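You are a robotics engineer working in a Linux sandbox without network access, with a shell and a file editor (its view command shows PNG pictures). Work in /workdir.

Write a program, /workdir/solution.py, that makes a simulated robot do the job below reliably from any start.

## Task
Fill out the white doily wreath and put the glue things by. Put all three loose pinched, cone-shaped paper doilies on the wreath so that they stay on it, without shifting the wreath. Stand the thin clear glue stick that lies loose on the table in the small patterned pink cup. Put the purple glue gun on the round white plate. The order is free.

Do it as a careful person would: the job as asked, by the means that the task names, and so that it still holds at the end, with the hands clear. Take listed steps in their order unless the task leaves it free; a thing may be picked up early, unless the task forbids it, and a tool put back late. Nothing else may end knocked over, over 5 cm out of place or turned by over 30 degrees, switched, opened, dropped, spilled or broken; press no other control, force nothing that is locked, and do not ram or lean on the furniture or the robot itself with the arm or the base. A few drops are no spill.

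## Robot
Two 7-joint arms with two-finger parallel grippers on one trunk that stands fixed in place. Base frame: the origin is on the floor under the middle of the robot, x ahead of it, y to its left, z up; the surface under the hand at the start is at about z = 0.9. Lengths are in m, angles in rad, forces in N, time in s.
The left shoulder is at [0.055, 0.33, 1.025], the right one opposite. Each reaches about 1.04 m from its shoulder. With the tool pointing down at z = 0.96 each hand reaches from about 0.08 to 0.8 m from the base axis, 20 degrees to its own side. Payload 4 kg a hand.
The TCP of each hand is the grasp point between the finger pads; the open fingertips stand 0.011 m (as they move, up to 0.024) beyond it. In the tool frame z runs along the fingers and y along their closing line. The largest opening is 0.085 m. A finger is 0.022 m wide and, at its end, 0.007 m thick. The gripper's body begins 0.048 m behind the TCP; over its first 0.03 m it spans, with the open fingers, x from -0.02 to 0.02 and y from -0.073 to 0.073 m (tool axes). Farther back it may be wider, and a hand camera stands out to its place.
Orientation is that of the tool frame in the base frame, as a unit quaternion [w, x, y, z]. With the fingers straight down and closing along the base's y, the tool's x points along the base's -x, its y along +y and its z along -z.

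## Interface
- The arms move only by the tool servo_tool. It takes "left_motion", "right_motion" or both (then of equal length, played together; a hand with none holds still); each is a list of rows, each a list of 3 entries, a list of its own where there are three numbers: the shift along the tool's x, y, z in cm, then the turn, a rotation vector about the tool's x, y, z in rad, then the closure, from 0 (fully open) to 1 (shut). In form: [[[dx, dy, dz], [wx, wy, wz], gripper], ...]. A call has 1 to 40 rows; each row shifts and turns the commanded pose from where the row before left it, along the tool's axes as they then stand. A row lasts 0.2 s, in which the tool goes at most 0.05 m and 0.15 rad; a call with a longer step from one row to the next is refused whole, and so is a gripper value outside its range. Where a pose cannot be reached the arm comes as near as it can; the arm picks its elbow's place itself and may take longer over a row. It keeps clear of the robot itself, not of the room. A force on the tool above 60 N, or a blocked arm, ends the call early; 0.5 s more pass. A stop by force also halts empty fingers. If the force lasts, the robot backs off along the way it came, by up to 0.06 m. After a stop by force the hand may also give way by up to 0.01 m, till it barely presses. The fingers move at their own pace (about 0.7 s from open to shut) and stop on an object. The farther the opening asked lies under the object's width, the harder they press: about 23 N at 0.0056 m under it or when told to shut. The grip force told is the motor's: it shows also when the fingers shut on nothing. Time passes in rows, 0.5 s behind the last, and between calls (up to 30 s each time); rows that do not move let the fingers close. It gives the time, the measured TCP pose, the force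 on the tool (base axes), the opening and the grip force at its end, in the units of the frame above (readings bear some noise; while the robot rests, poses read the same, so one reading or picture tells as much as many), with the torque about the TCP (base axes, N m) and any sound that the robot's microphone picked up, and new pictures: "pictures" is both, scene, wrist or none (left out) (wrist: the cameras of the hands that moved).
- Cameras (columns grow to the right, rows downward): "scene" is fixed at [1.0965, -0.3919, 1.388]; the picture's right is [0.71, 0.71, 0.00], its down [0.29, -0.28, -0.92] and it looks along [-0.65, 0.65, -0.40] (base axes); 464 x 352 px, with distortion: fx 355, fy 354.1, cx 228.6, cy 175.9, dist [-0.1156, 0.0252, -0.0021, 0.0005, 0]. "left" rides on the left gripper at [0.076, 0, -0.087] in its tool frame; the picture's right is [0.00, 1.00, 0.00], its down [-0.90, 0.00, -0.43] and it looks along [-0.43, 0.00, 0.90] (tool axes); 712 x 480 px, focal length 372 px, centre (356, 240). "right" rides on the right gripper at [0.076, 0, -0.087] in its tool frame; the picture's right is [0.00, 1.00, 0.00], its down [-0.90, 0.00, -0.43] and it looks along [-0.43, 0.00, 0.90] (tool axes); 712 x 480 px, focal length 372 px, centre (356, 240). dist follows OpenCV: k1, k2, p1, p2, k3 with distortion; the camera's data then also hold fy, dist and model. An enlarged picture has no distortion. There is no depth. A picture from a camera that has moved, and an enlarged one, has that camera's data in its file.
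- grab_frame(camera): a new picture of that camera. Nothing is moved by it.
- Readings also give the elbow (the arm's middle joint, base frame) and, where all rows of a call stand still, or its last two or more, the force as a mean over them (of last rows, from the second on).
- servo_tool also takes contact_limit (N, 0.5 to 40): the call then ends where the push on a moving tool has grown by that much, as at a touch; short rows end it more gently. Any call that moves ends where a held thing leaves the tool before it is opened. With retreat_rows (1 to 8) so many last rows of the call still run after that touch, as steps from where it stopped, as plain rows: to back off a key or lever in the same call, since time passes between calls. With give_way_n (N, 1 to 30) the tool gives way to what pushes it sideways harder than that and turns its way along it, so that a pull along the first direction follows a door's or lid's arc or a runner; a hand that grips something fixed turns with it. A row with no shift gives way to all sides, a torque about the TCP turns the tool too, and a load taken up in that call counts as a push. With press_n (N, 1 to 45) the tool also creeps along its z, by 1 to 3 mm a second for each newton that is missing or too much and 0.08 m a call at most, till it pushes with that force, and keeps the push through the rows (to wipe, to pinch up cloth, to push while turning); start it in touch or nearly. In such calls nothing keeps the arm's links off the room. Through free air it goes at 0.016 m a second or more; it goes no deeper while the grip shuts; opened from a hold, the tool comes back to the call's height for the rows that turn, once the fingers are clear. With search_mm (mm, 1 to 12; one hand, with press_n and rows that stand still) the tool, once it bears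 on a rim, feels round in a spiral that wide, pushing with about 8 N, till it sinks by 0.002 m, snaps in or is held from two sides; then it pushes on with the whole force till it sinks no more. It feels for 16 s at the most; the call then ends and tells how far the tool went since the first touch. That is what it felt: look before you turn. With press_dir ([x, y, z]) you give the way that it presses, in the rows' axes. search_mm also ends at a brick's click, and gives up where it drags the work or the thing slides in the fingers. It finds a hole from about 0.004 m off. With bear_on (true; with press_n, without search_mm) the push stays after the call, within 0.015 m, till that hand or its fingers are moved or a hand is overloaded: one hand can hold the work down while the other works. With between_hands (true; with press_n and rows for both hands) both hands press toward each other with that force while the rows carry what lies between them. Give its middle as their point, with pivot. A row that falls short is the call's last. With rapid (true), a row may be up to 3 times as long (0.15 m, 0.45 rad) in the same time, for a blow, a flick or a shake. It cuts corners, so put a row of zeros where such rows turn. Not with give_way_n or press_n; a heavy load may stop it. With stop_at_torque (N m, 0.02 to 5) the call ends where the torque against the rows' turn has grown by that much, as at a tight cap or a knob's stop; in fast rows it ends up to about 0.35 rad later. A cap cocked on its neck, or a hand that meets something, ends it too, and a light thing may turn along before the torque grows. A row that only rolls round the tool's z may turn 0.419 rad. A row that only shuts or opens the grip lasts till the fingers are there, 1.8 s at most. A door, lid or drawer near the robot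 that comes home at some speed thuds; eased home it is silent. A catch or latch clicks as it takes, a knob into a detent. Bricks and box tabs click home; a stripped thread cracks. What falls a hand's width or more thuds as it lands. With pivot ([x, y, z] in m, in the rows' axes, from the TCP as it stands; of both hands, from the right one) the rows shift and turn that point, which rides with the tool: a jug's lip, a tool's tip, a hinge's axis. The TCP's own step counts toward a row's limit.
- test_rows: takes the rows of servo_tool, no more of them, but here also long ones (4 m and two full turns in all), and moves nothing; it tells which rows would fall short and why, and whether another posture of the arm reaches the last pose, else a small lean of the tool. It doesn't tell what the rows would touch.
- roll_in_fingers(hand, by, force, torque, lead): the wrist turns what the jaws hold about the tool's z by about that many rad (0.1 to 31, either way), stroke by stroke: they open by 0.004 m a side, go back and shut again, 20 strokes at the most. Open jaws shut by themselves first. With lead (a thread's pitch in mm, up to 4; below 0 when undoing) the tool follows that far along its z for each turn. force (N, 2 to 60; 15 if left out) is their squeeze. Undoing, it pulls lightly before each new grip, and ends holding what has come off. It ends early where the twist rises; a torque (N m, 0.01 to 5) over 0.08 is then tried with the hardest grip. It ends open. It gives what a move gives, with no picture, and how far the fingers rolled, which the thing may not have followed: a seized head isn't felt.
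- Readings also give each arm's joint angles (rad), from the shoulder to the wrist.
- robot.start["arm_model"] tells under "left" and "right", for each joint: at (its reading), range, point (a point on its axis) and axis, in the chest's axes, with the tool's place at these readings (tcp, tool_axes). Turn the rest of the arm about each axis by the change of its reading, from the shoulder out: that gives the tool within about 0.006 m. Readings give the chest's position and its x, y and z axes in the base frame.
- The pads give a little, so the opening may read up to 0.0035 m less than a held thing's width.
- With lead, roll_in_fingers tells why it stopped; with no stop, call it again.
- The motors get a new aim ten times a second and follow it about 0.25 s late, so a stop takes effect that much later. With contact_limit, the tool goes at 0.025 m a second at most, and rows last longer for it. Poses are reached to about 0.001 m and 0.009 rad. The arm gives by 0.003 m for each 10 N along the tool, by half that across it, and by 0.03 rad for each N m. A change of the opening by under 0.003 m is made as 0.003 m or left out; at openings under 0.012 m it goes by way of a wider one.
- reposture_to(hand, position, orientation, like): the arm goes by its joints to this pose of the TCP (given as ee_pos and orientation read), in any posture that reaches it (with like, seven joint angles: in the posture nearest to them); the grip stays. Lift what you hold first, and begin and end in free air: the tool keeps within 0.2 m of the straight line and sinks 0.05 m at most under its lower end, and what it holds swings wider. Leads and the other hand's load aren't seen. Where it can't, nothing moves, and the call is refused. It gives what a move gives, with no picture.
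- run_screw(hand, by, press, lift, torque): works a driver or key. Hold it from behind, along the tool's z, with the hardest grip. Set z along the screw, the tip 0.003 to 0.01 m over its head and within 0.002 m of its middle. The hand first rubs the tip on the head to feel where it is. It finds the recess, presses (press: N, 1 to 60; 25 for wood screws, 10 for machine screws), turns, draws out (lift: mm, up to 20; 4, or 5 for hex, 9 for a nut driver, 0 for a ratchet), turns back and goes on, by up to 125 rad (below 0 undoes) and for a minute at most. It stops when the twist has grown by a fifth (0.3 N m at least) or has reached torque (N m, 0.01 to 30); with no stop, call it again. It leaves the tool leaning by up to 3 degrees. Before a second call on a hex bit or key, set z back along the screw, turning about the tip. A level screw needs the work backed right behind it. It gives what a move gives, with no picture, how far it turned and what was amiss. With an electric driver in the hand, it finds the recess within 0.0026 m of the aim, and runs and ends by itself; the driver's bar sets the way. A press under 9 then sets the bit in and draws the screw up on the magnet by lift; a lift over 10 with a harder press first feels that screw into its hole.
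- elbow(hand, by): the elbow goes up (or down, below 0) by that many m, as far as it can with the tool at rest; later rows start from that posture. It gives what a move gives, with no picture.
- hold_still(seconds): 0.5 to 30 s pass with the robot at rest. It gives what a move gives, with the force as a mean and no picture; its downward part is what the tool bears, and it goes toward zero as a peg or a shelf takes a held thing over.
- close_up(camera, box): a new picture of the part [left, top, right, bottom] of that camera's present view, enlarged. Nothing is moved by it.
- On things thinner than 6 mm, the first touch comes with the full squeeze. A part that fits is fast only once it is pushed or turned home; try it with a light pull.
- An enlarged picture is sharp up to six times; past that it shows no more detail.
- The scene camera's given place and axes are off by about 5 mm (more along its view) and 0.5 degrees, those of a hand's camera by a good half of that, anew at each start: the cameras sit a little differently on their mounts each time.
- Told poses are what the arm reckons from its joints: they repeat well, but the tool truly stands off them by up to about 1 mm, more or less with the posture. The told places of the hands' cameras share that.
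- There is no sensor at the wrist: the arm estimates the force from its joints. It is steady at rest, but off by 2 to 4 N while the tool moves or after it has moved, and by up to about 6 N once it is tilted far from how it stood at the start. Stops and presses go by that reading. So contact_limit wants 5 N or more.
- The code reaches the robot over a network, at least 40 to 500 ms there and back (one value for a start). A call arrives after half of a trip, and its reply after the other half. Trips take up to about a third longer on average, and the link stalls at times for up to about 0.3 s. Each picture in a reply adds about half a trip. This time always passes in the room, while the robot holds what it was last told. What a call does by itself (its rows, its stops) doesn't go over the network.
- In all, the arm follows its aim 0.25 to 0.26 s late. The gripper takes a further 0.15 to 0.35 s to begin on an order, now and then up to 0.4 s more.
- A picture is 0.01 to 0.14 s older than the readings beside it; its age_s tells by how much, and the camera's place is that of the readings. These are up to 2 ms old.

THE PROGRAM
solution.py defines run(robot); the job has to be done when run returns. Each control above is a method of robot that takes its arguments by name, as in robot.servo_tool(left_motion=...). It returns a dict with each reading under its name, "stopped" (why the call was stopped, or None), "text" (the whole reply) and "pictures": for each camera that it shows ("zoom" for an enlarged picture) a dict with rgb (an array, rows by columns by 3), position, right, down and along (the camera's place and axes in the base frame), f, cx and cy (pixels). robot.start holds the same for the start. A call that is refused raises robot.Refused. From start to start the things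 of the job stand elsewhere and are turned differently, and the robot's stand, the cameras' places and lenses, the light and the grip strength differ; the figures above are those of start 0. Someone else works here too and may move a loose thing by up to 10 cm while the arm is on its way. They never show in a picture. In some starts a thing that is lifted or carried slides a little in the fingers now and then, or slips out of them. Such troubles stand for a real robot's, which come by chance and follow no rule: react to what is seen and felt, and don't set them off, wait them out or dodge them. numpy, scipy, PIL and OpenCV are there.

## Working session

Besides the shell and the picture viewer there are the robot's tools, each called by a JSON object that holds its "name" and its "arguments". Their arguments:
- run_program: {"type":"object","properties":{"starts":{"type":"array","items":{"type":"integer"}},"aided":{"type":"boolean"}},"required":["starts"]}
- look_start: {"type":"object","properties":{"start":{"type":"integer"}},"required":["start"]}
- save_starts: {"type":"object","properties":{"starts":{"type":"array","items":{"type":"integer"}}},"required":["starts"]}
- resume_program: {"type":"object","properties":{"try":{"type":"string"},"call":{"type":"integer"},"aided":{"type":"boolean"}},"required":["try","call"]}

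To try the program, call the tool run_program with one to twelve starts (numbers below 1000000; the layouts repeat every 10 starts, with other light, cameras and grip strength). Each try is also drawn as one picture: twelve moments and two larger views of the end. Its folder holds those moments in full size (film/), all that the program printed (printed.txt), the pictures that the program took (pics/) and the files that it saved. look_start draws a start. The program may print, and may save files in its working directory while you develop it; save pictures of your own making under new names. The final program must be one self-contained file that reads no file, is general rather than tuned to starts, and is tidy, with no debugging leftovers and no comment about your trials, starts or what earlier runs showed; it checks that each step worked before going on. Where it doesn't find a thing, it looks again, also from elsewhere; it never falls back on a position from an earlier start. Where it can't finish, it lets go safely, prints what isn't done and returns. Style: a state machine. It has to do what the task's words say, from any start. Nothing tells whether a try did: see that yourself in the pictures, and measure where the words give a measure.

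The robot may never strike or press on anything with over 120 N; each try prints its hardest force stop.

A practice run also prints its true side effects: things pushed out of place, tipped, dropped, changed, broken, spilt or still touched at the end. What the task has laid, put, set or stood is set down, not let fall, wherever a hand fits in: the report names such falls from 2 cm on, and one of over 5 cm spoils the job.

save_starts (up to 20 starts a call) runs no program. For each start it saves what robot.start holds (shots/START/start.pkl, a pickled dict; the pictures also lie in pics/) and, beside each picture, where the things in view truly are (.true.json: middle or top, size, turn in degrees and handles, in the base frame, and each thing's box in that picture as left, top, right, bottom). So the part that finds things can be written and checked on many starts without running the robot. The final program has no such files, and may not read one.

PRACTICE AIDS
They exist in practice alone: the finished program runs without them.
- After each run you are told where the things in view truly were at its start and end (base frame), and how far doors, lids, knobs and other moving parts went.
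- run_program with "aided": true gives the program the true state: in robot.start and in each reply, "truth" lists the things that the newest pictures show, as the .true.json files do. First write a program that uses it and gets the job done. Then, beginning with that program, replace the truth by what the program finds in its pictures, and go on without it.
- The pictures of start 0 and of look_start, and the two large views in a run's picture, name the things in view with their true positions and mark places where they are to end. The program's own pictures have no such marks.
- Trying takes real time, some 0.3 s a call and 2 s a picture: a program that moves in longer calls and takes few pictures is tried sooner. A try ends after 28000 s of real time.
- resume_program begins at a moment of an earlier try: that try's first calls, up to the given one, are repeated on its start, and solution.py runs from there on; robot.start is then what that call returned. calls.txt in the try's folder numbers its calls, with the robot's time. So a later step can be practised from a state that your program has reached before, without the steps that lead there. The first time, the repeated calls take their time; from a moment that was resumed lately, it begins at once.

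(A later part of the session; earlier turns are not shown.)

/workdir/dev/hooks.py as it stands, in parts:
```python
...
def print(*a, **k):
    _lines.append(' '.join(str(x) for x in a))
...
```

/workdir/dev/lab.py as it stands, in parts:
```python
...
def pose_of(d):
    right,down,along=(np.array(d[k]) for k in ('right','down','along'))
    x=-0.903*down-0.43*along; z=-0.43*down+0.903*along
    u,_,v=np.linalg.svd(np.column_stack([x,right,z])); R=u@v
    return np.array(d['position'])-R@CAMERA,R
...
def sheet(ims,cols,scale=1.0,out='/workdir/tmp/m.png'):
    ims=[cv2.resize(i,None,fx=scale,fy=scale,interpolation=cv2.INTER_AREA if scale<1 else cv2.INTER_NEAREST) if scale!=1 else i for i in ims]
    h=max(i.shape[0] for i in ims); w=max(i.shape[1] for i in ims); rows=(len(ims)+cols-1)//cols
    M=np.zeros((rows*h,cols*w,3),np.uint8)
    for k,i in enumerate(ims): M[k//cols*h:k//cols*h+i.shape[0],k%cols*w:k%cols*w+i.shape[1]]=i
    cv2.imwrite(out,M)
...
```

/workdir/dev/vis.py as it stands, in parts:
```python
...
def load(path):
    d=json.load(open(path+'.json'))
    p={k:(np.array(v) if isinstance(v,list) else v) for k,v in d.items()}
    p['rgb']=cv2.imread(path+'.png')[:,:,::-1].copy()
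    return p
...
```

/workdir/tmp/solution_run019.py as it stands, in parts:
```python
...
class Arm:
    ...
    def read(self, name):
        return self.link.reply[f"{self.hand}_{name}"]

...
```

{"name": "run_program", "arguments": {"starts": [46,47,48,49,50,51,52,53,54,55]}}

```text
start 46: the program ran to its end; ended at 440 s after 166 calls; force stops 0; side effects: none; picture: runs/019_start46/film.png
truly, at the start (base frame, m): pinched doily middle [0.633, 0.048, 0.919], its own corners [[0.605, 0.024, 0.962], [0.608, 0.092, 0.921], [0.619, 0.102, 0.906], [0.598, 0.022, 0.954]], 33% lying open; doily wreath middle [0.643, 0.341, 0.958], turned 0.0 degrees; pinched doily middle [0.6, -0.055, 0.922], its own corners [[0.566, -0.006, 0.932], [0.584, -0.1, 0.942], [0.584, -0.108, 0.929], [0.57, -0.009, 0.942]], 24% lying open; pinched doily middle [0.758, 0.048, 0.917], its own corners [[0.787, 0.021, 0.951], [0.717, 0.015, 0.906], [0.706, 0.026, 0.913], [0.799, 0.02, 0.942]], 32% lying open; glue stick middle [0.244, 0.126, 0.903], turned 100.0 degrees; candle cup top [0.245, -0.056, 0.904], turned 140.0 degrees; hot glue gun middle [0.278, 0.328, 0.92], turned -40.0 degrees; side plate middle [0.43, 0.06, 0.91], turned 0.0 degrees; glue stick in the gun middle [0.275, 0.33, 0.969], slid to 0.0 (shut 0.0, open 0.036); small cup middle [0.245, -0.056, 0.935], turned 140.0 degrees; bare foam ring middle [0.35, -0.24, 0.913], turned 0.0 degrees
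truly, at the end (base frame, m): pinched doily middle [0.653, 0.473, 1.002], its own corners [[0.646, 0.418, 1.015], [0.617, 0.494, 1.031], [0.62, 0.516, 1.024], [0.636, 0.422, 1.01]], 39% lying open; doily wreath middle [0.643, 0.341, 0.958], turned 0.0 degrees; pinched doily middle [0.531, 0.419, 1.01], its own corners [[0.503, 0.464, 1.04], [0.52, 0.371, 1.024], [0.516, 0.366, 1.01], [0.51, 0.459, 1.048]], 27% lying open; pinched doily middle [0.565, 0.215, 0.998], its own corners [[0.536, 0.179, 1.024], [0.543, 0.262, 1.011], [0.558, 0.269, 1.018], [0.53, 0.176, 1.013]], 36% lying open; glue stick middle [0.246, -0.06, 0.955], turned 66.0 degrees; candle cup top [0.245, -0.056, 0.904], turned 140.0 degrees; hot glue gun middle [0.426, 0.062, 0.926], turned -41.0 degrees; side plate middle [0.43, 0.06, 0.91], turned 0.0 degrees; spare ribbon middle [0.405, -0.43, 0.9], its own corners [[0.584, -0.454, 0.9], [0.585, -0.416, 0.9], [0.226, -0.406, 0.9], [0.225, -0.444, 0.9]], 100% lying open; glue stick in the gun middle [0.423, 0.065, 0.975], slid to 0.0 (shut 0.0, open 0.036); glue drip tile middle [0.385, -0.53, 0.903], turned 0.0 degrees; coral ribbon spool middle [0.255, -0.535, 0.913], turned 30.0 degrees; bare foam ring middle [0.35, -0.24, 0.913], turned 0.0 degrees; glue gun trigger middle [0.421, 0.067, 0.931], slid to -0.0 (shut 0.0, open 0.008); wooden craft stick middle [0.54, -0.5, 0.901], turned -2.0 degrees; wooden craft stick middle [0.54, -0.527, 0.901], turned 0.0 degrees
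truly, parts that move: glue stick in the gun slides from 0 (shut) to 36 (open) mm: 0 at the start, 0 to 0 on the way, 0 at the end; glue gun trigger slides from 0 (shut) to 8 (open) mm: -0 at the start, -0 to -0 on the way, -0 at the end
lift_stick: a thing is no longer where it was seen
All done.

start 47: the program ran to its end; ended at 440 s after 173 calls; force stops 0; side effects: none; picture: runs/019_start47/film.png
truly, at the start (base frame, m): pinched doily middle [0.633, 0.148, 0.919], its own corners [[0.605, 0.124, 0.962], [0.608, 0.192, 0.921], [0.619, 0.202, 0.906], [0.598, 0.122, 0.954]], 33% lying open; doily wreath middle [0.643, 0.441, 0.958], turned 0.0 degrees; pinched doily middle [0.6, 0.045, 0.922], its own corners [[0.566, 0.094, 0.932], [0.584, 0.0, 0.942], [0.584, -0.008, 0.929], [0.57, 0.091, 0.942]], 24% lying open; pinched doily middle [0.758, 0.148, 0.917], its own corners [[0.787, 0.121, 0.951], [0.717, 0.115, 0.906], [0.706, 0.126, 0.913], [0.799, 0.12, 0.942]], 32% lying open; glue stick middle [0.244, 0.226, 0.903], turned 100.0 degrees; candle cup top [0.213, 0.056, 0.904], turned -110.0 degrees; hot glue gun middle [0.278, 0.428, 0.92], turned -40.0 degrees; side plate middle [0.43, 0.16, 0.91], turned 0.0 degrees; glue stick in the gun middle [0.275, 0.43, 0.969], slid to 0.0 (shut 0.0, open 0.036); small cup middle [0.213, 0.056, 0.935], turned -110.0 degrees; bare foam ring middle [0.35, -0.14, 0.913], turned 0.0 degrees
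truly, at the end (base frame, m): pinched doily middle [0.654, 0.577, 1.003], its own corners [[0.65, 0.52, 1.008], [0.616, 0.59, 1.034], [0.618, 0.612, 1.031], [0.64, 0.524, 1.002]], 39% lying open; doily wreath middle [0.643, 0.441, 0.958], turned 0.0 degrees; pinched doily middle [0.532, 0.521, 1.01], its own corners [[0.502, 0.564, 1.039], [0.522, 0.472, 1.023], [0.518, 0.467, 1.009], [0.509, 0.559, 1.047]], 28% lying open; pinched doily middle [0.536, 0.326, 0.999], its own corners [[0.553, 0.286, 1.03], [0.483, 0.322, 1.0], [0.481, 0.339, 1.006], [0.555, 0.279, 1.019]], 33% lying open; glue stick middle [0.212, 0.052, 0.955], turned 146.0 degrees; candle cup top [0.213, 0.056, 0.904], turned -110.0 degrees; hot glue gun middle [0.431, 0.159, 0.926], turned -41.0 degrees; side plate middle [0.43, 0.16, 0.91], turned 0.0 degrees; glue stick in the gun middle [0.428, 0.161, 0.975], slid to 0.0 (shut 0.0, open 0.036); glue drip tile middle [0.385, -0.43, 0.903], turned 0.0 degrees; coral ribbon spool middle [0.255, -0.435, 0.913], turned 30.0 degrees; jar of pearl beads middle [0.46, -0.55, 0.935], turned 0.0 degrees; spare ribbon middle [0.405, -0.33, 0.9], its own corners [[0.584, -0.354, 0.9], [0.585, -0.316, 0.9], [0.226, -0.306, 0.9], [0.225, -0.344, 0.9]], 100% lying open; turquoise ribbon spool middle [0.255, -0.55, 0.921], turned 30.0 degrees; wooden craft stick middle [0.54, -0.427, 0.901], turned 0.0 degrees; wooden craft stick middle [0.54, -0.4, 0.901], turned -2.0 degrees
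truly, parts that move: glue stick in the gun slides from 0 (shut) to 36 (open) mm: 0 at the start, 0 to 0 on the way, 0 at the end; glue gun trigger slides from 0 (shut) to 8 (open) mm: -0 at the start, -0 to -0 on the way, -0 at the end
All done.

start 48: the program ran to its end; ended at 673 s after 247 calls; force stops 0; side effects: none; picture: runs/019_start48/film.png
truly, at the start (base frame, m): pinched doily middle [0.633, 0.048, 0.919], its own corners [[0.605, 0.024, 0.962], [0.608, 0.092, 0.921], [0.619, 0.102, 0.906], [0.598, 0.022, 0.954]], 33% lying open; doily wreath middle [0.643, 0.341, 0.958], turned 0.0 degrees; pinched doily middle [0.6, -0.055, 0.922], its own corners [[0.566, -0.006, 0.932], [0.584, -0.1, 0.942], [0.584, -0.108, 0.929], [0.57, -0.009, 0.942]], 24% lying open; pinched doily middle [0.758, 0.048, 0.917], its own corners [[0.787, 0.021, 0.951], [0.717, 0.015, 0.906], [0.706, 0.026, 0.913], [0.799, 0.02, 0.942]], 32% lying open; glue stick middle [0.244, 0.126, 0.903], turned 100.0 degrees; candle cup top [0.258, 0.009, 0.904], turned 60.0 degrees; hot glue gun middle [0.278, 0.328, 0.92], turned -40.0 degrees; side plate middle [0.43, 0.06, 0.91], turned 0.0 degrees; glue stick in the gun middle [0.275, 0.33, 0.969], slid to 0.0 (shut 0.0, open 0.036); small cup middle [0.258, 0.009, 0.935], turned 60.0 degrees; bare foam ring middle [0.35, -0.24, 0.913], turned 0.0 degrees
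truly, at the end (base frame, m): pinched doily middle [0.527, 0.432, 1.009], its own corners [[0.498, 0.388, 0.993], [0.506, 0.437, 1.055], [0.516, 0.451, 1.061], [0.491, 0.394, 0.991]], 30% lying open; doily wreath middle [0.64, 0.343, 0.958], turned -1.0 degrees; pinched doily middle [0.665, 0.496, 1.011], its own corners [[0.63, 0.537, 1.038], [0.66, 0.447, 1.027], [0.657, 0.441, 1.013], [0.638, 0.534, 1.046]], 27% lying open; pinched doily middle [0.58, 0.451, 1.012], its own corners [[0.61, 0.467, 1.05], [0.599, 0.405, 1.014], [0.589, 0.4, 1.016], [0.614, 0.479, 1.044]], 28% lying open; glue stick middle [0.256, 0.003, 0.955], turned 70.0 degrees; candle cup top [0.258, 0.009, 0.904], turned 60.0 degrees; hot glue gun middle [0.43, 0.058, 0.926], turned -42.0 degrees; side plate middle [0.43, 0.06, 0.91], turned 0.0 degrees; spare ribbon middle [0.405, -0.43, 0.9], its own corners [[0.584, -0.454, 0.9], [0.585, -0.416, 0.9], [0.226, -0.406, 0.9], [0.225, -0.444, 0.9]], 100% lying open; glue stick in the gun middle [0.428, 0.06, 0.975], slid to 0.0 (shut 0.0, open 0.036); glue drip tile middle [0.385, -0.53, 0.903], turned 0.0 degrees; coral ribbon spool middle [0.255, -0.535, 0.913], turned 30.0 degrees; bare foam ring middle [0.35, -0.24, 0.913], turned 0.0 degrees; glue gun trigger middle [0.426, 0.062, 0.931], slid to -0.0 (shut 0.0, open 0.008); wooden craft stick middle [0.54, -0.5, 0.901], turned -2.0 degrees; wooden craft stick middle [0.54, -0.527, 0.901], turned 0.0 degrees
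truly, parts that move: glue stick in the gun slides from 0 (shut) to 36 (open) mm: 0 at the start, 0 to 0 on the way, 0 at the end; glue gun trigger slides from 0 (shut) to 8 (open) mm: -0 at the start, -0 to -0 on the way, -0 at the end
lift_stick: a thing is no longer where it was seen
turn_stick: it slipped out of the fingers
pick_doily: a thing is no longer where it was seen
look_at_doilies: the doily is nowhere to be seen
look_at_doilies: the doily is nowhere to be seen
look_at_doilies: the doily is nowhere to be seen
Not done: not all doilies are on the wreath.

start 49: the program ran to its end; ended at 347 s after 143 calls; force stops 0; side effects: none; picture: runs/019_start49/film.png
truly, at the start (base frame, m): pinched doily middle [0.683, 0.148, 0.919], its own corners [[0.655, 0.124, 0.962], [0.658, 0.192, 0.921], [0.669, 0.202, 0.906], [0.648, 0.122, 0.954]], 33% lying open; doily wreath middle [0.693, 0.441, 0.958], turned 0.0 degrees; pinched doily middle [0.65, 0.045, 0.922], its own corners [[0.616, 0.094, 0.932], [0.634, 0.0, 0.942], [0.634, -0.008, 0.929], [0.62, 0.091, 0.942]], 24% lying open; pinched doily middle [0.808, 0.148, 0.917], its own corners [[0.837, 0.121, 0.951], [0.767, 0.115, 0.906], [0.756, 0.126, 0.913], [0.849, 0.12, 0.942]], 32% lying open; glue stick middle [0.294, 0.226, 0.903], turned 100.0 degrees; candle cup top [0.286, 0.136, 0.904], turned 2.0 degrees; hot glue gun middle [0.328, 0.428, 0.92], turned -40.0 degrees; side plate middle [0.48, 0.16, 0.91], turned 0.0 degrees; glue stick in the gun middle [0.325, 0.43, 0.969], slid to 0.0 (shut 0.0, open 0.036); glue gun trigger middle [0.323, 0.432, 0.925], slid to -0.0 (shut 0.0, open 0.008); small cup middle [0.286, 0.136, 0.935], turned 2.0 degrees; bare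 foam ring middle [0.4, -0.14, 0.913], turned 0.0 degrees
truly, at the end (base frame, m): pinched doily middle [0.697, 0.572, 1.003], its own corners [[0.691, 0.517, 1.015], [0.659, 0.59, 1.031], [0.662, 0.612, 1.026], [0.681, 0.52, 1.008]], 39% lying open; doily wreath middle [0.693, 0.441, 0.958], turned 0.0 degrees; pinched doily middle [0.578, 0.521, 1.01], its own corners [[0.557, 0.573, 1.034], [0.562, 0.477, 1.032], [0.556, 0.471, 1.018], [0.564, 0.568, 1.042]], 27% lying open; pinched doily middle [0.577, 0.333, 0.998], its own corners [[0.59, 0.289, 1.022], [0.525, 0.339, 1.009], [0.527, 0.357, 1.017], [0.587, 0.281, 1.008]], 37% lying open; glue stick middle [0.289, 0.147, 0.954], turned 72.0 degrees; candle cup top [0.286, 0.136, 0.904], turned 1.0 degrees; hot glue gun middle [0.479, 0.16, 0.926], turned -40.0 degrees; side plate middle [0.48, 0.16, 0.91], turned 0.0 degrees; glue stick in the gun middle [0.477, 0.162, 0.975], slid to 0.0 (shut 0.0, open 0.036); coral ribbon spool middle [0.305, -0.435, 0.913], turned 30.0 degrees; glue drip tile middle [0.435, -0.43, 0.903], turned 0.0 degrees; turquoise ribbon spool middle [0.305, -0.55, 0.921], turned 30.0 degrees; spare ribbon middle [0.455, -0.33, 0.9], its own corners [[0.634, -0.354, 0.9], [0.635, -0.316, 0.9], [0.276, -0.306, 0.9], [0.275, -0.344, 0.9]], 100% lying open; jar of pearl beads middle [0.51, -0.55, 0.935], turned 0.0 degrees; wooden craft stick middle [0.59, -0.427, 0.901], turned 0.0 degrees; wooden craft stick middle [0.59, -0.4, 0.901], turned -2.0 degrees
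truly, parts that move: glue stick in the gun slides from 0 (shut) to 36 (open) mm: 0 at the start, 0 to 0 on the way, 0 at the end; glue gun trigger slides from 0 (shut) to 8 (open) mm: -0 at the start, -0 to -0 on the way, -0 at the end
All done.

start 50: the program ran to its end; ended at 376 s after 138 calls; force stops 0; side effects: none; picture: runs/019_start50/film.png
truly, at the start (base frame, m): pinched doily middle [0.583, 0.048, 0.919], its own corners [[0.555, 0.024, 0.962], [0.558, 0.092, 0.921], [0.569, 0.102, 0.906], [0.548, 0.022, 0.954]], 33% lying open; doily wreath middle [0.593, 0.341, 0.958], turned 0.0 degrees; pinched doily middle [0.55, -0.055, 0.922], its own corners [[0.516, -0.006, 0.932], [0.534, -0.1, 0.942], [0.534, -0.108, 0.929], [0.52, -0.009, 0.942]], 24% lying open; pinched doily middle [0.708, 0.048, 0.917], its own corners [[0.737, 0.021, 0.951], [0.667, 0.015, 0.906], [0.656, 0.026, 0.913], [0.749, 0.02, 0.942]], 32% lying open; glue stick middle [0.194, 0.126, 0.903], turned 100.0 degrees; candle cup top [0.162, 0.011, 0.904], turned 5.0 degrees; hot glue gun middle [0.228, 0.328, 0.92], turned -40.0 degrees; side plate middle [0.38, 0.06, 0.91], turned 0.0 degrees; glue stick in the gun middle [0.225, 0.33, 0.969], slid to 0.0 (shut 0.0, open 0.036); small cup middle [0.162, 0.011, 0.935], turned 5.0 degrees; bare foam ring middle [0.3, -0.24, 0.913], turned 0.0 degrees
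truly, at the end (base frame, m): pinched doily middle [0.626, 0.477, 1.003], its own corners [[0.675, 0.452, 0.988], [0.618, 0.451, 1.046], [0.597, 0.461, 1.05], [0.666, 0.443, 0.988]], 33% lying open; doily wreath middle [0.593, 0.341, 0.958], turned 0.0 degrees; pinched doily middle [0.506, 0.438, 1.012], its own corners [[0.485, 0.478, 1.051], [0.49, 0.389, 1.018], [0.483, 0.388, 1.004], [0.492, 0.471, 1.057]], 28% lying open; pinched doily middle [0.48, 0.234, 0.997], its own corners [[0.506, 0.208, 1.033], [0.432, 0.208, 0.992], [0.428, 0.215, 1.0], [0.521, 0.205, 1.023]], 33% lying open; glue stick middle [0.163, 0.009, 0.955], turned 51.0 degrees; candle cup top [0.162, 0.011, 0.904], turned 5.0 degrees; hot glue gun middle [0.381, 0.059, 0.926], turned -41.0 degrees; side plate middle [0.38, 0.06, 0.91], turned 0.0 degrees; spare ribbon middle [0.355, -0.43, 0.9], its own corners [[0.534, -0.454, 0.9], [0.535, -0.416, 0.9], [0.176, -0.406, 0.9], [0.175, -0.444, 0.9]], 100% lying open; glue drip tile middle [0.335, -0.53, 0.903], turned 0.0 degrees; glue stick in the gun middle [0.378, 0.061, 0.975], slid to 0.0 (shut 0.0, open 0.036); wooden craft stick middle [0.49, -0.5, 0.901], turned -2.0 degrees; wooden craft stick middle [0.49, -0.527, 0.901], turned 0.0 degrees; bare foam ring middle [0.3, -0.24, 0.913], turned 0.0 degrees; coral ribbon spool middle [0.205, -0.535, 0.913], turned 30.0 degrees; wooden craft stick middle [0.49, -0.554, 0.901], turned 2.0 degrees
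truly, parts that move: glue stick in the gun slides from 0 (shut) to 36 (open) mm: 0 at the start, 0 to 0 on the way, 0 at the end; glue gun trigger slides from 0 (shut) to 8 (open) mm: -0 at the start, -0 to -0 on the way, -0 at the end
All done.

start 51: the program ran to its end; ended at 361 s after 144 calls; force stops 0; side effects: none; picture: runs/019_start51/film.png
truly, at the start (base frame, m): pinched doily middle [0.583, 0.048, 0.919], its own corners [[0.555, 0.024, 0.962], [0.558, 0.092, 0.921], [0.569, 0.102, 0.906], [0.548, 0.022, 0.954]], 33% lying open; doily wreath middle [0.593, 0.341, 0.958], turned 0.0 degrees; pinched doily middle [0.55, -0.055, 0.922], its own corners [[0.516, -0.006, 0.932], [0.534, -0.1, 0.942], [0.534, -0.108, 0.929], [0.52, -0.009, 0.942]], 24% lying open; pinched doily middle [0.708, 0.048, 0.917], its own corners [[0.737, 0.021, 0.951], [0.667, 0.015, 0.906], [0.656, 0.026, 0.913], [0.749, 0.02, 0.942]], 32% lying open; glue stick middle [0.194, 0.126, 0.903], turned 100.0 degrees; candle cup top [0.166, -0.062, 0.904], turned -153.0 degrees; hot glue gun middle [0.228, 0.328, 0.92], turned -40.0 degrees; side plate middle [0.384, 0.01, 0.91], turned -178.0 degrees; bare foam ring middle [0.3, -0.24, 0.913], turned 0.0 degrees; small cup middle [0.166, -0.062, 0.935], turned -153.0 degrees
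truly, at the end (base frame, m): pinched doily middle [0.579, 0.486, 1.009], its own corners [[0.557, 0.504, 1.057], [0.622, 0.512, 1.012], [0.631, 0.504, 0.995], [0.554, 0.512, 1.051]], 31% lying open; doily wreath middle [0.593, 0.341, 0.958], turned 0.0 degrees; pinched doily middle [0.483, 0.422, 1.011], its own corners [[0.452, 0.465, 1.041], [0.474, 0.373, 1.022], [0.471, 0.368, 1.007], [0.459, 0.459, 1.049]], 27% lying open; pinched doily middle [0.478, 0.235, 0.998], its own corners [[0.482, 0.189, 1.022], [0.426, 0.25, 1.007], [0.431, 0.259, 1.016], [0.487, 0.18, 1.009]], 35% lying open; glue stick middle [0.164, -0.066, 0.955], turned 2.0 degrees; candle cup top [0.166, -0.062, 0.904], turned -153.0 degrees; hot glue gun middle [0.384, 0.01, 0.926], turned -41.0 degrees; side plate middle [0.384, 0.01, 0.91], turned -178.0 degrees; spare ribbon middle [0.355, -0.43, 0.9], its own corners [[0.534, -0.454, 0.9], [0.535, -0.416, 0.9], [0.176, -0.406, 0.9], [0.175, -0.444, 0.9]], 100% lying open; glue drip tile middle [0.335, -0.53, 0.903], turned 0.0 degrees; wooden craft stick middle [0.49, -0.5, 0.901], turned -2.0 degrees; bare foam ring middle [0.3, -0.24, 0.913], turned 0.0 degrees; wooden craft stick middle [0.49, -0.527, 0.901], turned 0.0 degrees; coral ribbon spool middle [0.205, -0.535, 0.913], turned 30.0 degrees; glue stick in the gun middle [0.382, 0.012, 0.975], slid to 0.0 (shut 0.0, open 0.036); wooden craft stick middle [0.49, -0.554, 0.901], turned 2.0 degrees
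truly, parts that move: glue stick in the gun slides from 0 (shut) to 36 (open) mm: 0 at the start, 0 to 0 on the way, 0 at the end; glue gun trigger slides from 0 (shut) to 8 (open) mm: -0 at the start, -0 to -0 on the way, -0 at the end
All done.

start 52: the program ran to its end; ended at 362 s after 141 calls; force stops 0; side effects: none; picture: runs/019_start52/film.png
truly, at the start (base frame, m): pinched doily middle [0.683, 0.098, 0.919], its own corners [[0.655, 0.074, 0.962], [0.658, 0.142, 0.921], [0.669, 0.152, 0.906], [0.648, 0.072, 0.954]], 33% lying open; doily wreath middle [0.693, 0.391, 0.958], turned 0.0 degrees; pinched doily middle [0.65, -0.005, 0.922], its own corners [[0.616, 0.044, 0.932], [0.634, -0.05, 0.942], [0.634, -0.058, 0.929], [0.62, 0.041, 0.942]], 24% lying open; pinched doily middle [0.808, 0.098, 0.917], its own corners [[0.837, 0.071, 0.951], [0.767, 0.065, 0.906], [0.756, 0.076, 0.913], [0.849, 0.07, 0.942]], 32% lying open; glue stick middle [0.294, 0.176, 0.903], turned 100.0 degrees; candle cup top [0.263, -0.004, 0.904], turned -66.0 degrees; hot glue gun middle [0.328, 0.378, 0.92], turned -40.0 degrees; side plate middle [0.48, 0.11, 0.91], turned 0.0 degrees; small cup middle [0.263, -0.004, 0.935], turned -66.0 degrees; glue stick in the gun middle [0.325, 0.38, 0.969], slid to 0.0 (shut 0.0, open 0.036); bare foam ring middle [0.4, -0.19, 0.913], turned 0.0 degrees; glue gun trigger middle [0.323, 0.382, 0.925], slid to -0.0 (shut 0.0, open 0.008)
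truly, at the end (base frame, m): pinched doily middle [0.695, 0.523, 1.003], its own corners [[0.691, 0.471, 1.028], [0.656, 0.545, 1.027], [0.658, 0.566, 1.016], [0.679, 0.472, 1.019]], 38% lying open; doily wreath middle [0.693, 0.391, 0.958], turned 0.0 degrees; pinched doily middle [0.577, 0.471, 1.01], its own corners [[0.557, 0.522, 1.034], [0.561, 0.426, 1.031], [0.556, 0.42, 1.018], [0.564, 0.517, 1.042]], 27% lying open; pinched doily middle [0.587, 0.276, 1.0], its own corners [[0.597, 0.232, 1.028], [0.534, 0.283, 1.003], [0.536, 0.3, 1.009], [0.596, 0.225, 1.016]], 35% lying open; glue stick middle [0.265, -0.008, 0.955], turned 52.0 degrees; candle cup top [0.263, -0.004, 0.904], turned -66.0 degrees; hot glue gun middle [0.478, 0.112, 0.926], turned -41.0 degrees; side plate middle [0.48, 0.11, 0.91], turned 0.0 degrees; glue stick in the gun middle [0.475, 0.114, 0.975], slid to 0.0 (shut 0.0, open 0.036); coral ribbon spool middle [0.305, -0.485, 0.913], turned 30.0 degrees; glue drip tile middle [0.435, -0.48, 0.903], turned 0.0 degrees; spare ribbon middle [0.455, -0.38, 0.9], its own corners [[0.634, -0.404, 0.9], [0.635, -0.366, 0.9], [0.276, -0.356, 0.9], [0.275, -0.394, 0.9]], 100% lying open; turquoise ribbon spool middle [0.305, -0.6, 0.921], turned 30.0 degrees; jar of pearl beads middle [0.51, -0.6, 0.935], turned 0.0 degrees; bare foam ring middle [0.4, -0.19, 0.913], turned 0.0 degrees; wooden craft stick middle [0.59, -0.45, 0.901], turned -2.0 degrees
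truly, parts that move: glue stick in the gun slides from 0 (shut) to 36 (open) mm: 0 at the start, 0 to 0 on the way, 0 at the end; glue gun trigger slides from 0 (shut) to 8 (open) mm: -0 at the start, -0 to -0 on the way, -0 at the end
All done.

start 53: the program ran to its end; ended at 348 s after 138 calls; force stops 0; side effects: none; picture: runs/019_start53/film.png
truly, at the start (base frame, m): pinched doily middle [0.633, 0.098, 0.919], its own corners [[0.605, 0.074, 0.962], [0.608, 0.142, 0.921], [0.619, 0.152, 0.906], [0.598, 0.072, 0.954]], 33% lying open; doily wreath middle [0.643, 0.391, 0.958], turned 0.0 degrees; pinched doily middle [0.6, -0.005, 0.922], its own corners [[0.566, 0.044, 0.932], [0.584, -0.05, 0.942], [0.584, -0.058, 0.929], [0.57, 0.041, 0.942]], 24% lying open; pinched doily middle [0.758, 0.098, 0.917], its own corners [[0.787, 0.071, 0.951], [0.717, 0.065, 0.906], [0.706, 0.076, 0.913], [0.799, 0.07, 0.942]], 32% lying open; glue stick middle [0.244, 0.176, 0.903], turned 100.0 degrees; candle cup top [0.248, 0.084, 0.904], turned -173.0 degrees; hot glue gun middle [0.278, 0.378, 0.92], turned -40.0 degrees; side plate middle [0.43, 0.11, 0.91], turned 0.0 degrees; glue stick in the gun middle [0.275, 0.38, 0.969], slid to 0.0 (shut 0.0, open 0.036); small cup middle [0.248, 0.084, 0.935], turned -173.0 degrees; bare foam ring middle [0.35, -0.19, 0.913], turned 0.0 degrees
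truly, at the end (base frame, m): pinched doily middle [0.648, 0.526, 1.003], its own corners [[0.647, 0.469, 1.006], [0.61, 0.536, 1.035], [0.61, 0.559, 1.033], [0.636, 0.473, 1.001]], 38% lying open; doily wreath middle [0.643, 0.391, 0.958], turned 0.0 degrees; pinched doily middle [0.534, 0.473, 1.011], its own corners [[0.503, 0.514, 1.041], [0.524, 0.423, 1.021], [0.521, 0.419, 1.007], [0.51, 0.509, 1.049]], 28% lying open; pinched doily middle [0.531, 0.28, 0.998], its own corners [[0.551, 0.241, 1.027], [0.478, 0.275, 1.003], [0.475, 0.291, 1.009], [0.553, 0.234, 1.016]], 35% lying open; glue stick middle [0.251, 0.083, 0.955], turned -133.0 degrees; candle cup top [0.248, 0.084, 0.904], turned -173.0 degrees; hot glue gun middle [0.43, 0.111, 0.926], turned -40.0 degrees; side plate middle [0.43, 0.11, 0.91], turned 0.0 degrees; glue stick in the gun middle [0.428, 0.113, 0.975], slid to 0.0 (shut 0.0, open 0.036); glue drip tile middle [0.385, -0.48, 0.903], turned 0.0 degrees; spare ribbon middle [0.405, -0.38, 0.9], its own corners [[0.584, -0.404, 0.9], [0.585, -0.366, 0.9], [0.226, -0.356, 0.9], [0.225, -0.394, 0.9]], 100% lying open; coral ribbon spool middle [0.255, -0.485, 0.913], turned 30.0 degrees; glue gun trigger middle [0.426, 0.115, 0.931], slid to -0.0 (shut 0.0, open 0.008); jar of pearl beads middle [0.46, -0.6, 0.935], turned 0.0 degrees; turquoise ribbon spool middle [0.255, -0.6, 0.921], turned 30.0 degrees; wooden craft stick middle [0.54, -0.45, 0.901], turned -2.0 degrees
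truly, parts that move: glue stick in the gun slides from 0 (shut) to 36 (open) mm: 0 at the start, 0 to 0 on the way, 0 at the end; glue gun trigger slides from 0 (shut) to 8 (open) mm: -0 at the start, -0 to -0 on the way, -0 at the end
All done.

start 54: the program ran to its end; ended at 398 s after 156 calls; force stops 0; side effects: none; picture: runs/019_start54/film.png
truly, at the start (base frame, m): pinched doily middle [0.583, 0.098, 0.919], its own corners [[0.555, 0.074, 0.962], [0.558, 0.142, 0.921], [0.569, 0.152, 0.906], [0.548, 0.072, 0.954]], 33% lying open; doily wreath middle [0.593, 0.391, 0.958], turned 0.0 degrees; pinched doily middle [0.55, -0.005, 0.922], its own corners [[0.516, 0.044, 0.932], [0.534, -0.05, 0.942], [0.534, -0.058, 0.929], [0.52, 0.041, 0.942]], 24% lying open; pinched doily middle [0.708, 0.098, 0.917], its own corners [[0.737, 0.071, 0.951], [0.667, 0.065, 0.906], [0.656, 0.076, 0.913], [0.749, 0.07, 0.942]], 32% lying open; glue stick middle [0.194, 0.176, 0.903], turned 100.0 degrees; candle cup top [0.21, 0.056, 0.904], turned 131.0 degrees; hot glue gun middle [0.228, 0.378, 0.92], turned -40.0 degrees; side plate middle [0.38, 0.11, 0.91], turned 0.0 degrees; glue stick in the gun middle [0.225, 0.38, 0.969], slid to 0.0 (shut 0.0, open 0.036); small cup middle [0.21, 0.056, 0.935], turned 131.0 degrees; bare foam ring middle [0.3, -0.19, 0.913], turned 0.0 degrees
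truly, at the end (base frame, m): pinched doily middle [0.601, 0.523, 1.002], its own corners [[0.59, 0.471, 1.022], [0.565, 0.549, 1.027], [0.57, 0.569, 1.019], [0.58, 0.473, 1.016]], 38% lying open; doily wreath middle [0.593, 0.391, 0.958], turned 0.0 degrees; pinched doily middle [0.478, 0.471, 1.01], its own corners [[0.457, 0.523, 1.034], [0.463, 0.426, 1.03], [0.457, 0.42, 1.017], [0.464, 0.518, 1.042]], 27% lying open; pinched doily middle [0.471, 0.29, 1.001], its own corners [[0.456, 0.279, 1.041], [0.437, 0.335, 1.001], [0.444, 0.339, 1.006], [0.457, 0.248, 1.034]], 37% lying open; glue stick middle [0.211, 0.054, 0.955], turned 46.0 degrees; candle cup top [0.21, 0.056, 0.904], turned 131.0 degrees; hot glue gun middle [0.384, 0.116, 0.926], turned -48.0 degrees; side plate middle [0.38, 0.11, 0.91], turned 0.0 degrees; spare ribbon middle [0.355, -0.38, 0.9], its own corners [[0.534, -0.404, 0.9], [0.535, -0.366, 0.9], [0.176, -0.356, 0.9], [0.175, -0.394, 0.9]], 100% lying open; glue drip tile middle [0.335, -0.48, 0.903], turned 0.0 degrees; glue stick in the gun middle [0.382, 0.118, 0.975], slid to 0.0 (shut 0.0, open 0.036); jar of pearl beads middle [0.41, -0.6, 0.935], turned 0.0 degrees; wooden craft stick middle [0.49, -0.45, 0.901], turned -2.0 degrees; wooden craft stick middle [0.49, -0.477, 0.901], turned 0.0 degrees; coral ribbon spool middle [0.205, -0.485, 0.913], turned 30.0 degrees; wooden craft stick middle [0.49, -0.504, 0.901], turned 2.0 degrees
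truly, parts that move: glue stick in the gun slides from 0 (shut) to 36 (open) mm: 0 at the start, 0 to 0 on the way, 0 at the end; glue gun trigger slides from 0 (shut) to 8 (open) mm: -0 at the start, -0 to -0 on the way, -0 at the end
lift_stick: it slipped out of the fingers
All done.

start 55: the program ran to its end; ended at 357 s after 146 calls; force stops 0; side effects: none; picture: runs/019_start55/film.png
truly, at the start (base frame, m): pinched doily middle [0.683, 0.148, 0.919], its own corners [[0.655, 0.124, 0.962], [0.658, 0.192, 0.921], [0.669, 0.202, 0.906], [0.648, 0.122, 0.954]], 33% lying open; doily wreath middle [0.693, 0.441, 0.958], turned 0.0 degrees; pinched doily middle [0.65, 0.045, 0.922], its own corners [[0.616, 0.094, 0.932], [0.634, 0.0, 0.942], [0.634, -0.008, 0.929], [0.62, 0.091, 0.942]], 24% lying open; pinched doily middle [0.808, 0.148, 0.917], its own corners [[0.837, 0.121, 0.951], [0.767, 0.115, 0.906], [0.756, 0.126, 0.913], [0.849, 0.12, 0.942]], 32% lying open; glue stick middle [0.294, 0.226, 0.903], turned 100.0 degrees; candle cup top [0.312, 0.089, 0.904], turned -159.0 degrees; hot glue gun middle [0.328, 0.428, 0.92], turned -40.0 degrees; side plate middle [0.48, 0.16, 0.91], turned 0.0 degrees; glue stick in the gun middle [0.325, 0.43, 0.969], slid to 0.0 (shut 0.0, open 0.036); bare foam ring middle [0.4, -0.14, 0.913], turned 0.0 degrees; small cup middle [0.312, 0.089, 0.935], turned -159.0 degrees; spare ribbon middle [0.455, -0.33, 0.9], its own corners [[0.634, -0.354, 0.9], [0.635, -0.316, 0.9], [0.276, -0.306, 0.9], [0.275, -0.344, 0.9]], 100% lying open
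truly, at the end (base frame, m): pinched doily middle [0.705, 0.576, 1.002], its own corners [[0.71, 0.519, 1.009], [0.668, 0.584, 1.036], [0.666, 0.607, 1.032], [0.699, 0.521, 1.005]], 38% lying open; doily wreath middle [0.693, 0.441, 0.958], turned 0.0 degrees; pinched doily middle [0.577, 0.52, 1.01], its own corners [[0.556, 0.572, 1.034], [0.563, 0.476, 1.032], [0.557, 0.469, 1.018], [0.563, 0.567, 1.042]], 28% lying open; pinched doily middle [0.576, 0.335, 0.997], its own corners [[0.598, 0.3, 1.028], [0.522, 0.325, 0.999], [0.522, 0.334, 1.008], [0.609, 0.293, 1.016]], 35% lying open; glue stick middle [0.312, 0.086, 0.955], turned -153.0 degrees; candle cup top [0.312, 0.089, 0.904], turned -159.0 degrees; hot glue gun middle [0.481, 0.16, 0.926], turned -40.0 degrees; side plate middle [0.48, 0.16, 0.91], turned 0.0 degrees; glue stick in the gun middle [0.478, 0.162, 0.975], slid to 0.0 (shut 0.0, open 0.036); coral ribbon spool middle [0.305, -0.435, 0.913], turned 30.0 degrees; glue drip tile middle [0.435, -0.43, 0.903], turned 0.0 degrees; turquoise ribbon spool middle [0.305, -0.55, 0.921], turned 30.0 degrees; spare ribbon middle [0.455, -0.33, 0.9], its own corners [[0.634, -0.354, 0.9], [0.635, -0.316, 0.9], [0.276, -0.306, 0.9], [0.275, -0.344, 0.9]], 100% lying open; jar of pearl beads middle [0.51, -0.55, 0.935], turned 0.0 degrees; wooden craft stick middle [0.59, -0.427, 0.901], turned 0.0 degrees; wooden craft stick middle [0.59, -0.4, 0.901], turned -2.0 degrees
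truly, parts that move: glue stick in the gun slides from 0 (shut) to 36 (open) mm: 0 at the start, 0 to 0 on the way, 0 at the end; glue gun trigger slides from 0 (shut) to 8 (open) mm: -0 at the start, -0 to -0 on the way, -0 at the end
All done.
```

```bash
cd /workdir; ls runs/019_start48/ runs/019_start48/film | head -30; ls runs/019_start48/pics/*_left.png | sed 's/.*\///;s/_left.png//' | tr '\n' ' '; echo; sed -n '60,150p' runs/019_start48/calls.txt | awk '{printf "%s:%s%s ",$1,$2,($4=="servo_tool"?"":"("$4")")}'
```

```text
runs/019_start48/:
calls.txt
film
film.png
pics
printed.txt
solution.py

runs/019_start48/film:
00_0s.png
01_35s.png
02_65s.png
03_100s.png
04_127s.png
05_159s.png
06_200s.png
07_265s.png
08_330s.png
09_442s.png
10_546s.png
11_673s.png
000 004 005 006 007 009 010 011 013 014 015 017 018 019 021 022 023 027 042 043 044 046 047 049 050 058 059 060 062 063 064 066 070 081 083 084 085 086 087 089 093 102 104 105 106 107 108 109 113 130 131 132 133 135 136 137 138 139 140 141 143 144 145 151 153 154 155 156 157 158 159 160 161 163 166 171 172 173 174 175 176 177 179 180 181 182 185 190 191 192 193 195 196 197 198 199 200 201 202 203 205 206 207 208 209 210 211 212 215 217 218 219 220 221 222 223 224 225 226 227 229 230 231 232 233 234 235 236 237 241 242 243 244 245 246 247 248 249 250 251 252 254 255 256 257 258 259 260 261 262 265 267 268 269 270 271 272 274 276 281 282 283 284 285 286 287 288 289 290 291 292 
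60:155.2(reposture_to) 61:158.8 62:160.2 63:161.6 64:165.2 65:166.6 66:168.1 67:175.1 68:177.3 69:179.5 70:180.8 71:182.6 72:183.8 73:188.3 74:189.6 75:191.2 76:192.6 77:194.2 78:199.7 79:201.3 80:202.8 81:206.6 82:208.1 83:209.6 84:216.8 85:219.1 86:221.3 87:222.7 88:224.5 89:226.0 90:234.9 91:236.2 92:240.3 93:242.4 94:242.7(grab_frame) 95:244.1 96:251.4 97:252.8 98:254.7 99:256.2 100:264.8(reposture_to) 101:270.9 102:272.4 103:273.9 104:280.1 105:281.5 106:283.1 107:288.9 108:290.4 109:291.9 110:293.3 111:294.9 112:296.3 113:307.2 114:309.5 115:311.1 116:312.6 117:316.2 118:326.2(reposture_to) 119:330.3 120:331.9 121:333.7 122:339.9 123:341.4 124:342.9 125:344.4 126:345.8 127:347.4 128:354.0 129:356.2 130:358.3 131:360.2 132:368.6 133:372.2 134:373.9 135:375.8 136:380.5 137:381.9 138:383.4 139:389.2 140:390.9 141:392.4 142:394.0 143:395.5 144:397.1 145:405.6 146:408.0 147:410.4 148:412.4 149:419.5 150:424.2 
```

View /workdir/runs/019_start48/film.png

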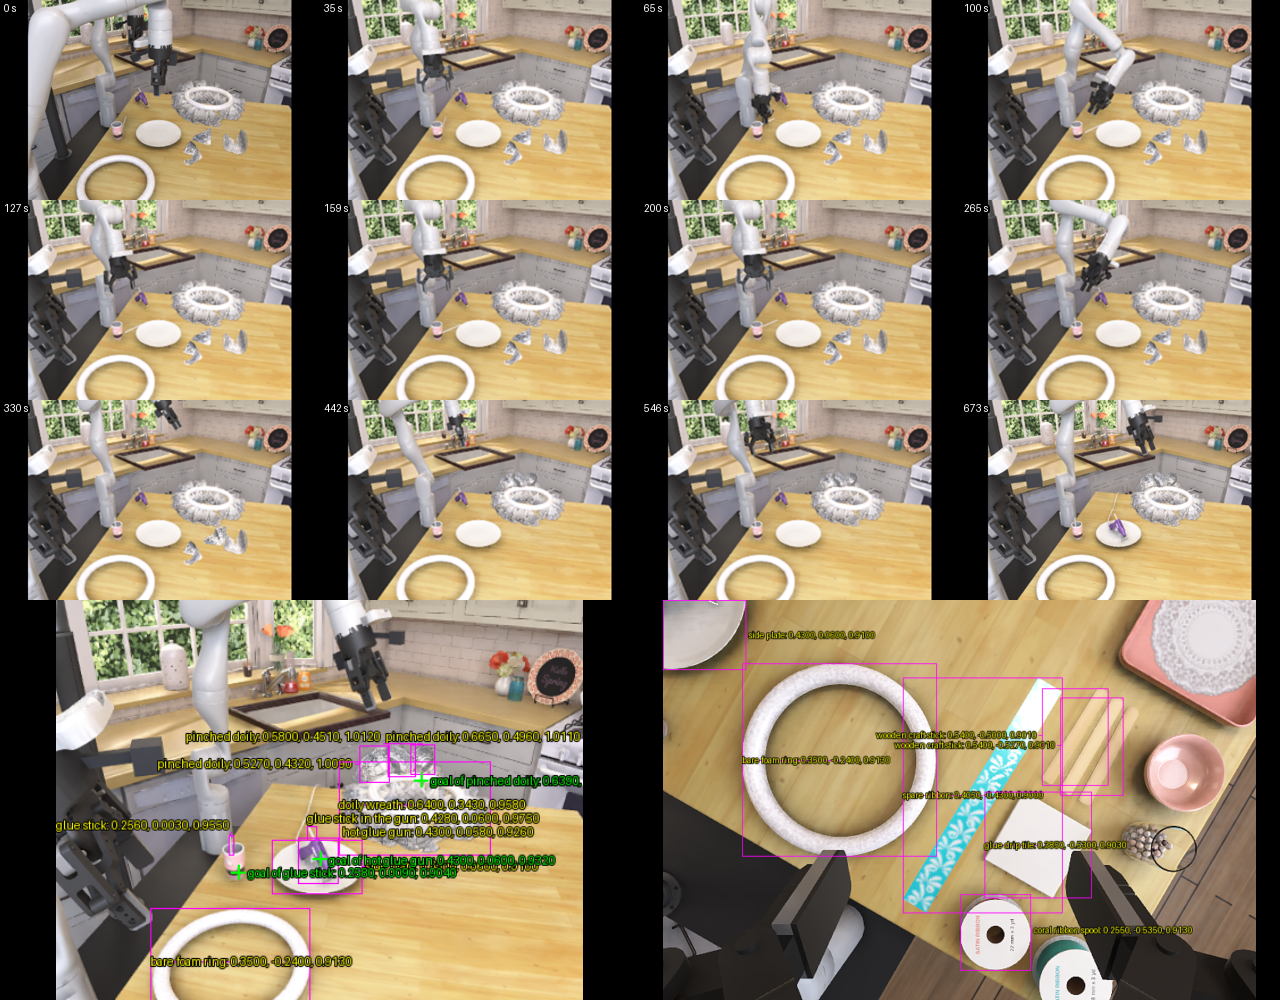

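```bash
cd /workdir && cat > tmp/z6.py <<'EOF'
exec(open('/workdir/dev/lab.py').read())
R='019_start48'
import os
nums=sorted(int(os.path.basename(f)[:3]) for f in glob.glob(f'/workdir/runs/{R}/pics/*_left.json'))
out=[]
for n in nums:
    d=json.load(open(f'/workdir/runs/{R}/pics/{n:03d}_left.json')); p,F=pose_of(d)
    out.append('%d:%s'%(n,np.round(p,2).tolist()))
print(' '.join(out[:112]))
EOF
python3 tmp/z6.py
```

```text
0:[0.29, 0.24, 1.24] 4:[0.57, 0.2, 1.26] 5:[0.53, 0.22, 1.26] 6:[0.53, 0.18, 1.26] 7:[0.57, 0.2, 1.26] 9:[0.53, 0.22, 1.26] 10:[0.53, 0.18, 1.26] 11:[0.26, 0.2, 1.23] 13:[0.22, 0.22, 1.24] 14:[0.22, 0.18, 1.24] 15:[0.26, 0.05, 1.12] 17:[0.22, 0.07, 1.12] 18:[0.22, 0.03, 1.12] 19:[0.24, 0.16, 1.1] 21:[0.2, 0.18, 1.1] 22:[0.2, 0.14, 1.1] 23:[0.24, 0.12, 0.96] 27:[0.25, 0.12, 0.92] 42:[0.26, 0.05, 1.12] 43:[0.22, 0.07, 1.12] 44:[0.22, 0.03, 1.12] 46:[0.25, 0.16, 1.1] 47:[0.21, 0.17, 1.1] 49:[0.21, 0.13, 1.1] 50:[0.28, 0.16, 0.96] 58:[0.26, 0.05, 1.12] 59:[0.22, 0.07, 1.12] 60:[0.22, 0.03, 1.12] 62:[0.3, 0.12, 1.1] 63:[0.26, 0.14, 1.1] 64:[0.26, 0.1, 1.09] 66:[0.29, 0.06, 0.97] 70:[0.29, 0.06, 0.93] 81:[0.26, 0.05, 1.12] 83:[0.22, 0.07, 1.12] 84:[0.22, 0.03, 1.12] 85:[0.29, 0.12, 1.1] 86:[0.26, 0.14, 1.1] 87:[0.26, 0.1, 1.1] 89:[0.29, 0.07, 0.96] 93:[0.29, 0.07, 0.92] 102:[0.26, 0.05, 1.12] 104:[0.22, 0.07, 1.12] 105:[0.22, 0.03, 1.12] 106:[0.26, 0.15, 1.1] 107:[0.23, 0.17, 1.1] 108:[0.23, 0.13, 1.1] 109:[0.3, 0.15, 0.96] 113:[0.3, 0.15, 0.93] 130:[0.26, 0.05, 1.12] 131:[0.22, 0.07, 1.12] 132:[0.22, 0.03, 1.12] 133:[0.46, 0.34, 1.33] 135:[0.43, 0.36, 1.33] 136:[0.43, 0.32, 1.33] 137:[0.63, 0.07, 1.09] 138:[0.61, 0.1, 1.09] 139:[0.57, 0.1, 1.09] 140:[0.55, 0.07, 1.09] 141:[0.57, 0.03, 1.09] 143:[0.61, 0.03, 1.09] 144:[0.6, 0.02, 1.01] 145:[0.61, 0.03,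 0.95] 151:[0.46, 0.33, 1.33] 153:[0.43, 0.35, 1.33] 154:[0.43, 0.31, 1.33] 155:[0.6, -0.02, 1.09] 156:[0.58, 0.01, 1.09] 157:[0.54, 0.01, 1.09] 158:[0.52, -0.02, 1.09] 159:[0.54, -0.06, 1.09] 160:[0.58, -0.06, 1.09] 161:[0.57, -0.07, 1.01] 163:[0.6, -0.06, 0.96] 166:[0.64, 0.48, 1.09] 171:[0.47, 0.34, 1.33] 172:[0.43, 0.36, 1.33] 173:[0.43, 0.31, 1.33] 174:[0.69, 0.07, 1.09] 175:[0.67, 0.11, 1.09] 176:[0.63, 0.11, 1.09] 177:[0.61, 0.07, 1.09] 179:[0.63, 0.04, 1.09] 180:[0.67, 0.04, 1.09] 181:[0.7, 0.08, 1.02] 182:[0.71, 0.07, 0.97] 185:[0.52, 0.43, 1.1] 190:[0.46, 0.33, 1.33] 191:[0.43, 0.35, 1.33] 192:[0.43, 0.31, 1.33] 193:[0.28, 0.39, 1.24] 195:[0.24, 0.41, 1.24] 196:[0.24, 0.37, 1.24] 197:[0.26, 0.2, 1.24] 198:[0.22, 0.22, 1.24] 199:[0.22, 0.18, 1.24] 200:[0.33, -0.01, 1.28] 201:[0.29, 0.01, 1.28] 202:[0.29, -0.03, 1.28] 203:[0.55, 0.01, 1.26] 205:[0.52, 0.03, 1.26] 206:[0.52, -0.01, 1.26] 207:[0.57, 0.2, 1.26] 208:[0.53, 0.22, 1.26] 209:[0.53, 0.18, 1.26] 210:[0.66, 0.15, 1.24] 211:[0.63, 0.17, 1.24] 212:[0.63, 0.13, 1.24] 215:[0.46, 0.34, 1.33] 217:[0.43, 0.36, 1.33] 218:[0.43, 0.32, 1.33] 219:[0.28, 0.39, 1.24]
```

```bash
cd /workdir && rm -f tmp/m.png; python3 - <<'EOF'
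exec(open('/workdir/dev/lab.py').read())
sheet([cv2.imread(f'/workdir/runs/019_start48/pics/{n:03d}_left.png') for n in (145,174,182,185,171,190)],2)
EOF
```

```text
(no output)
```

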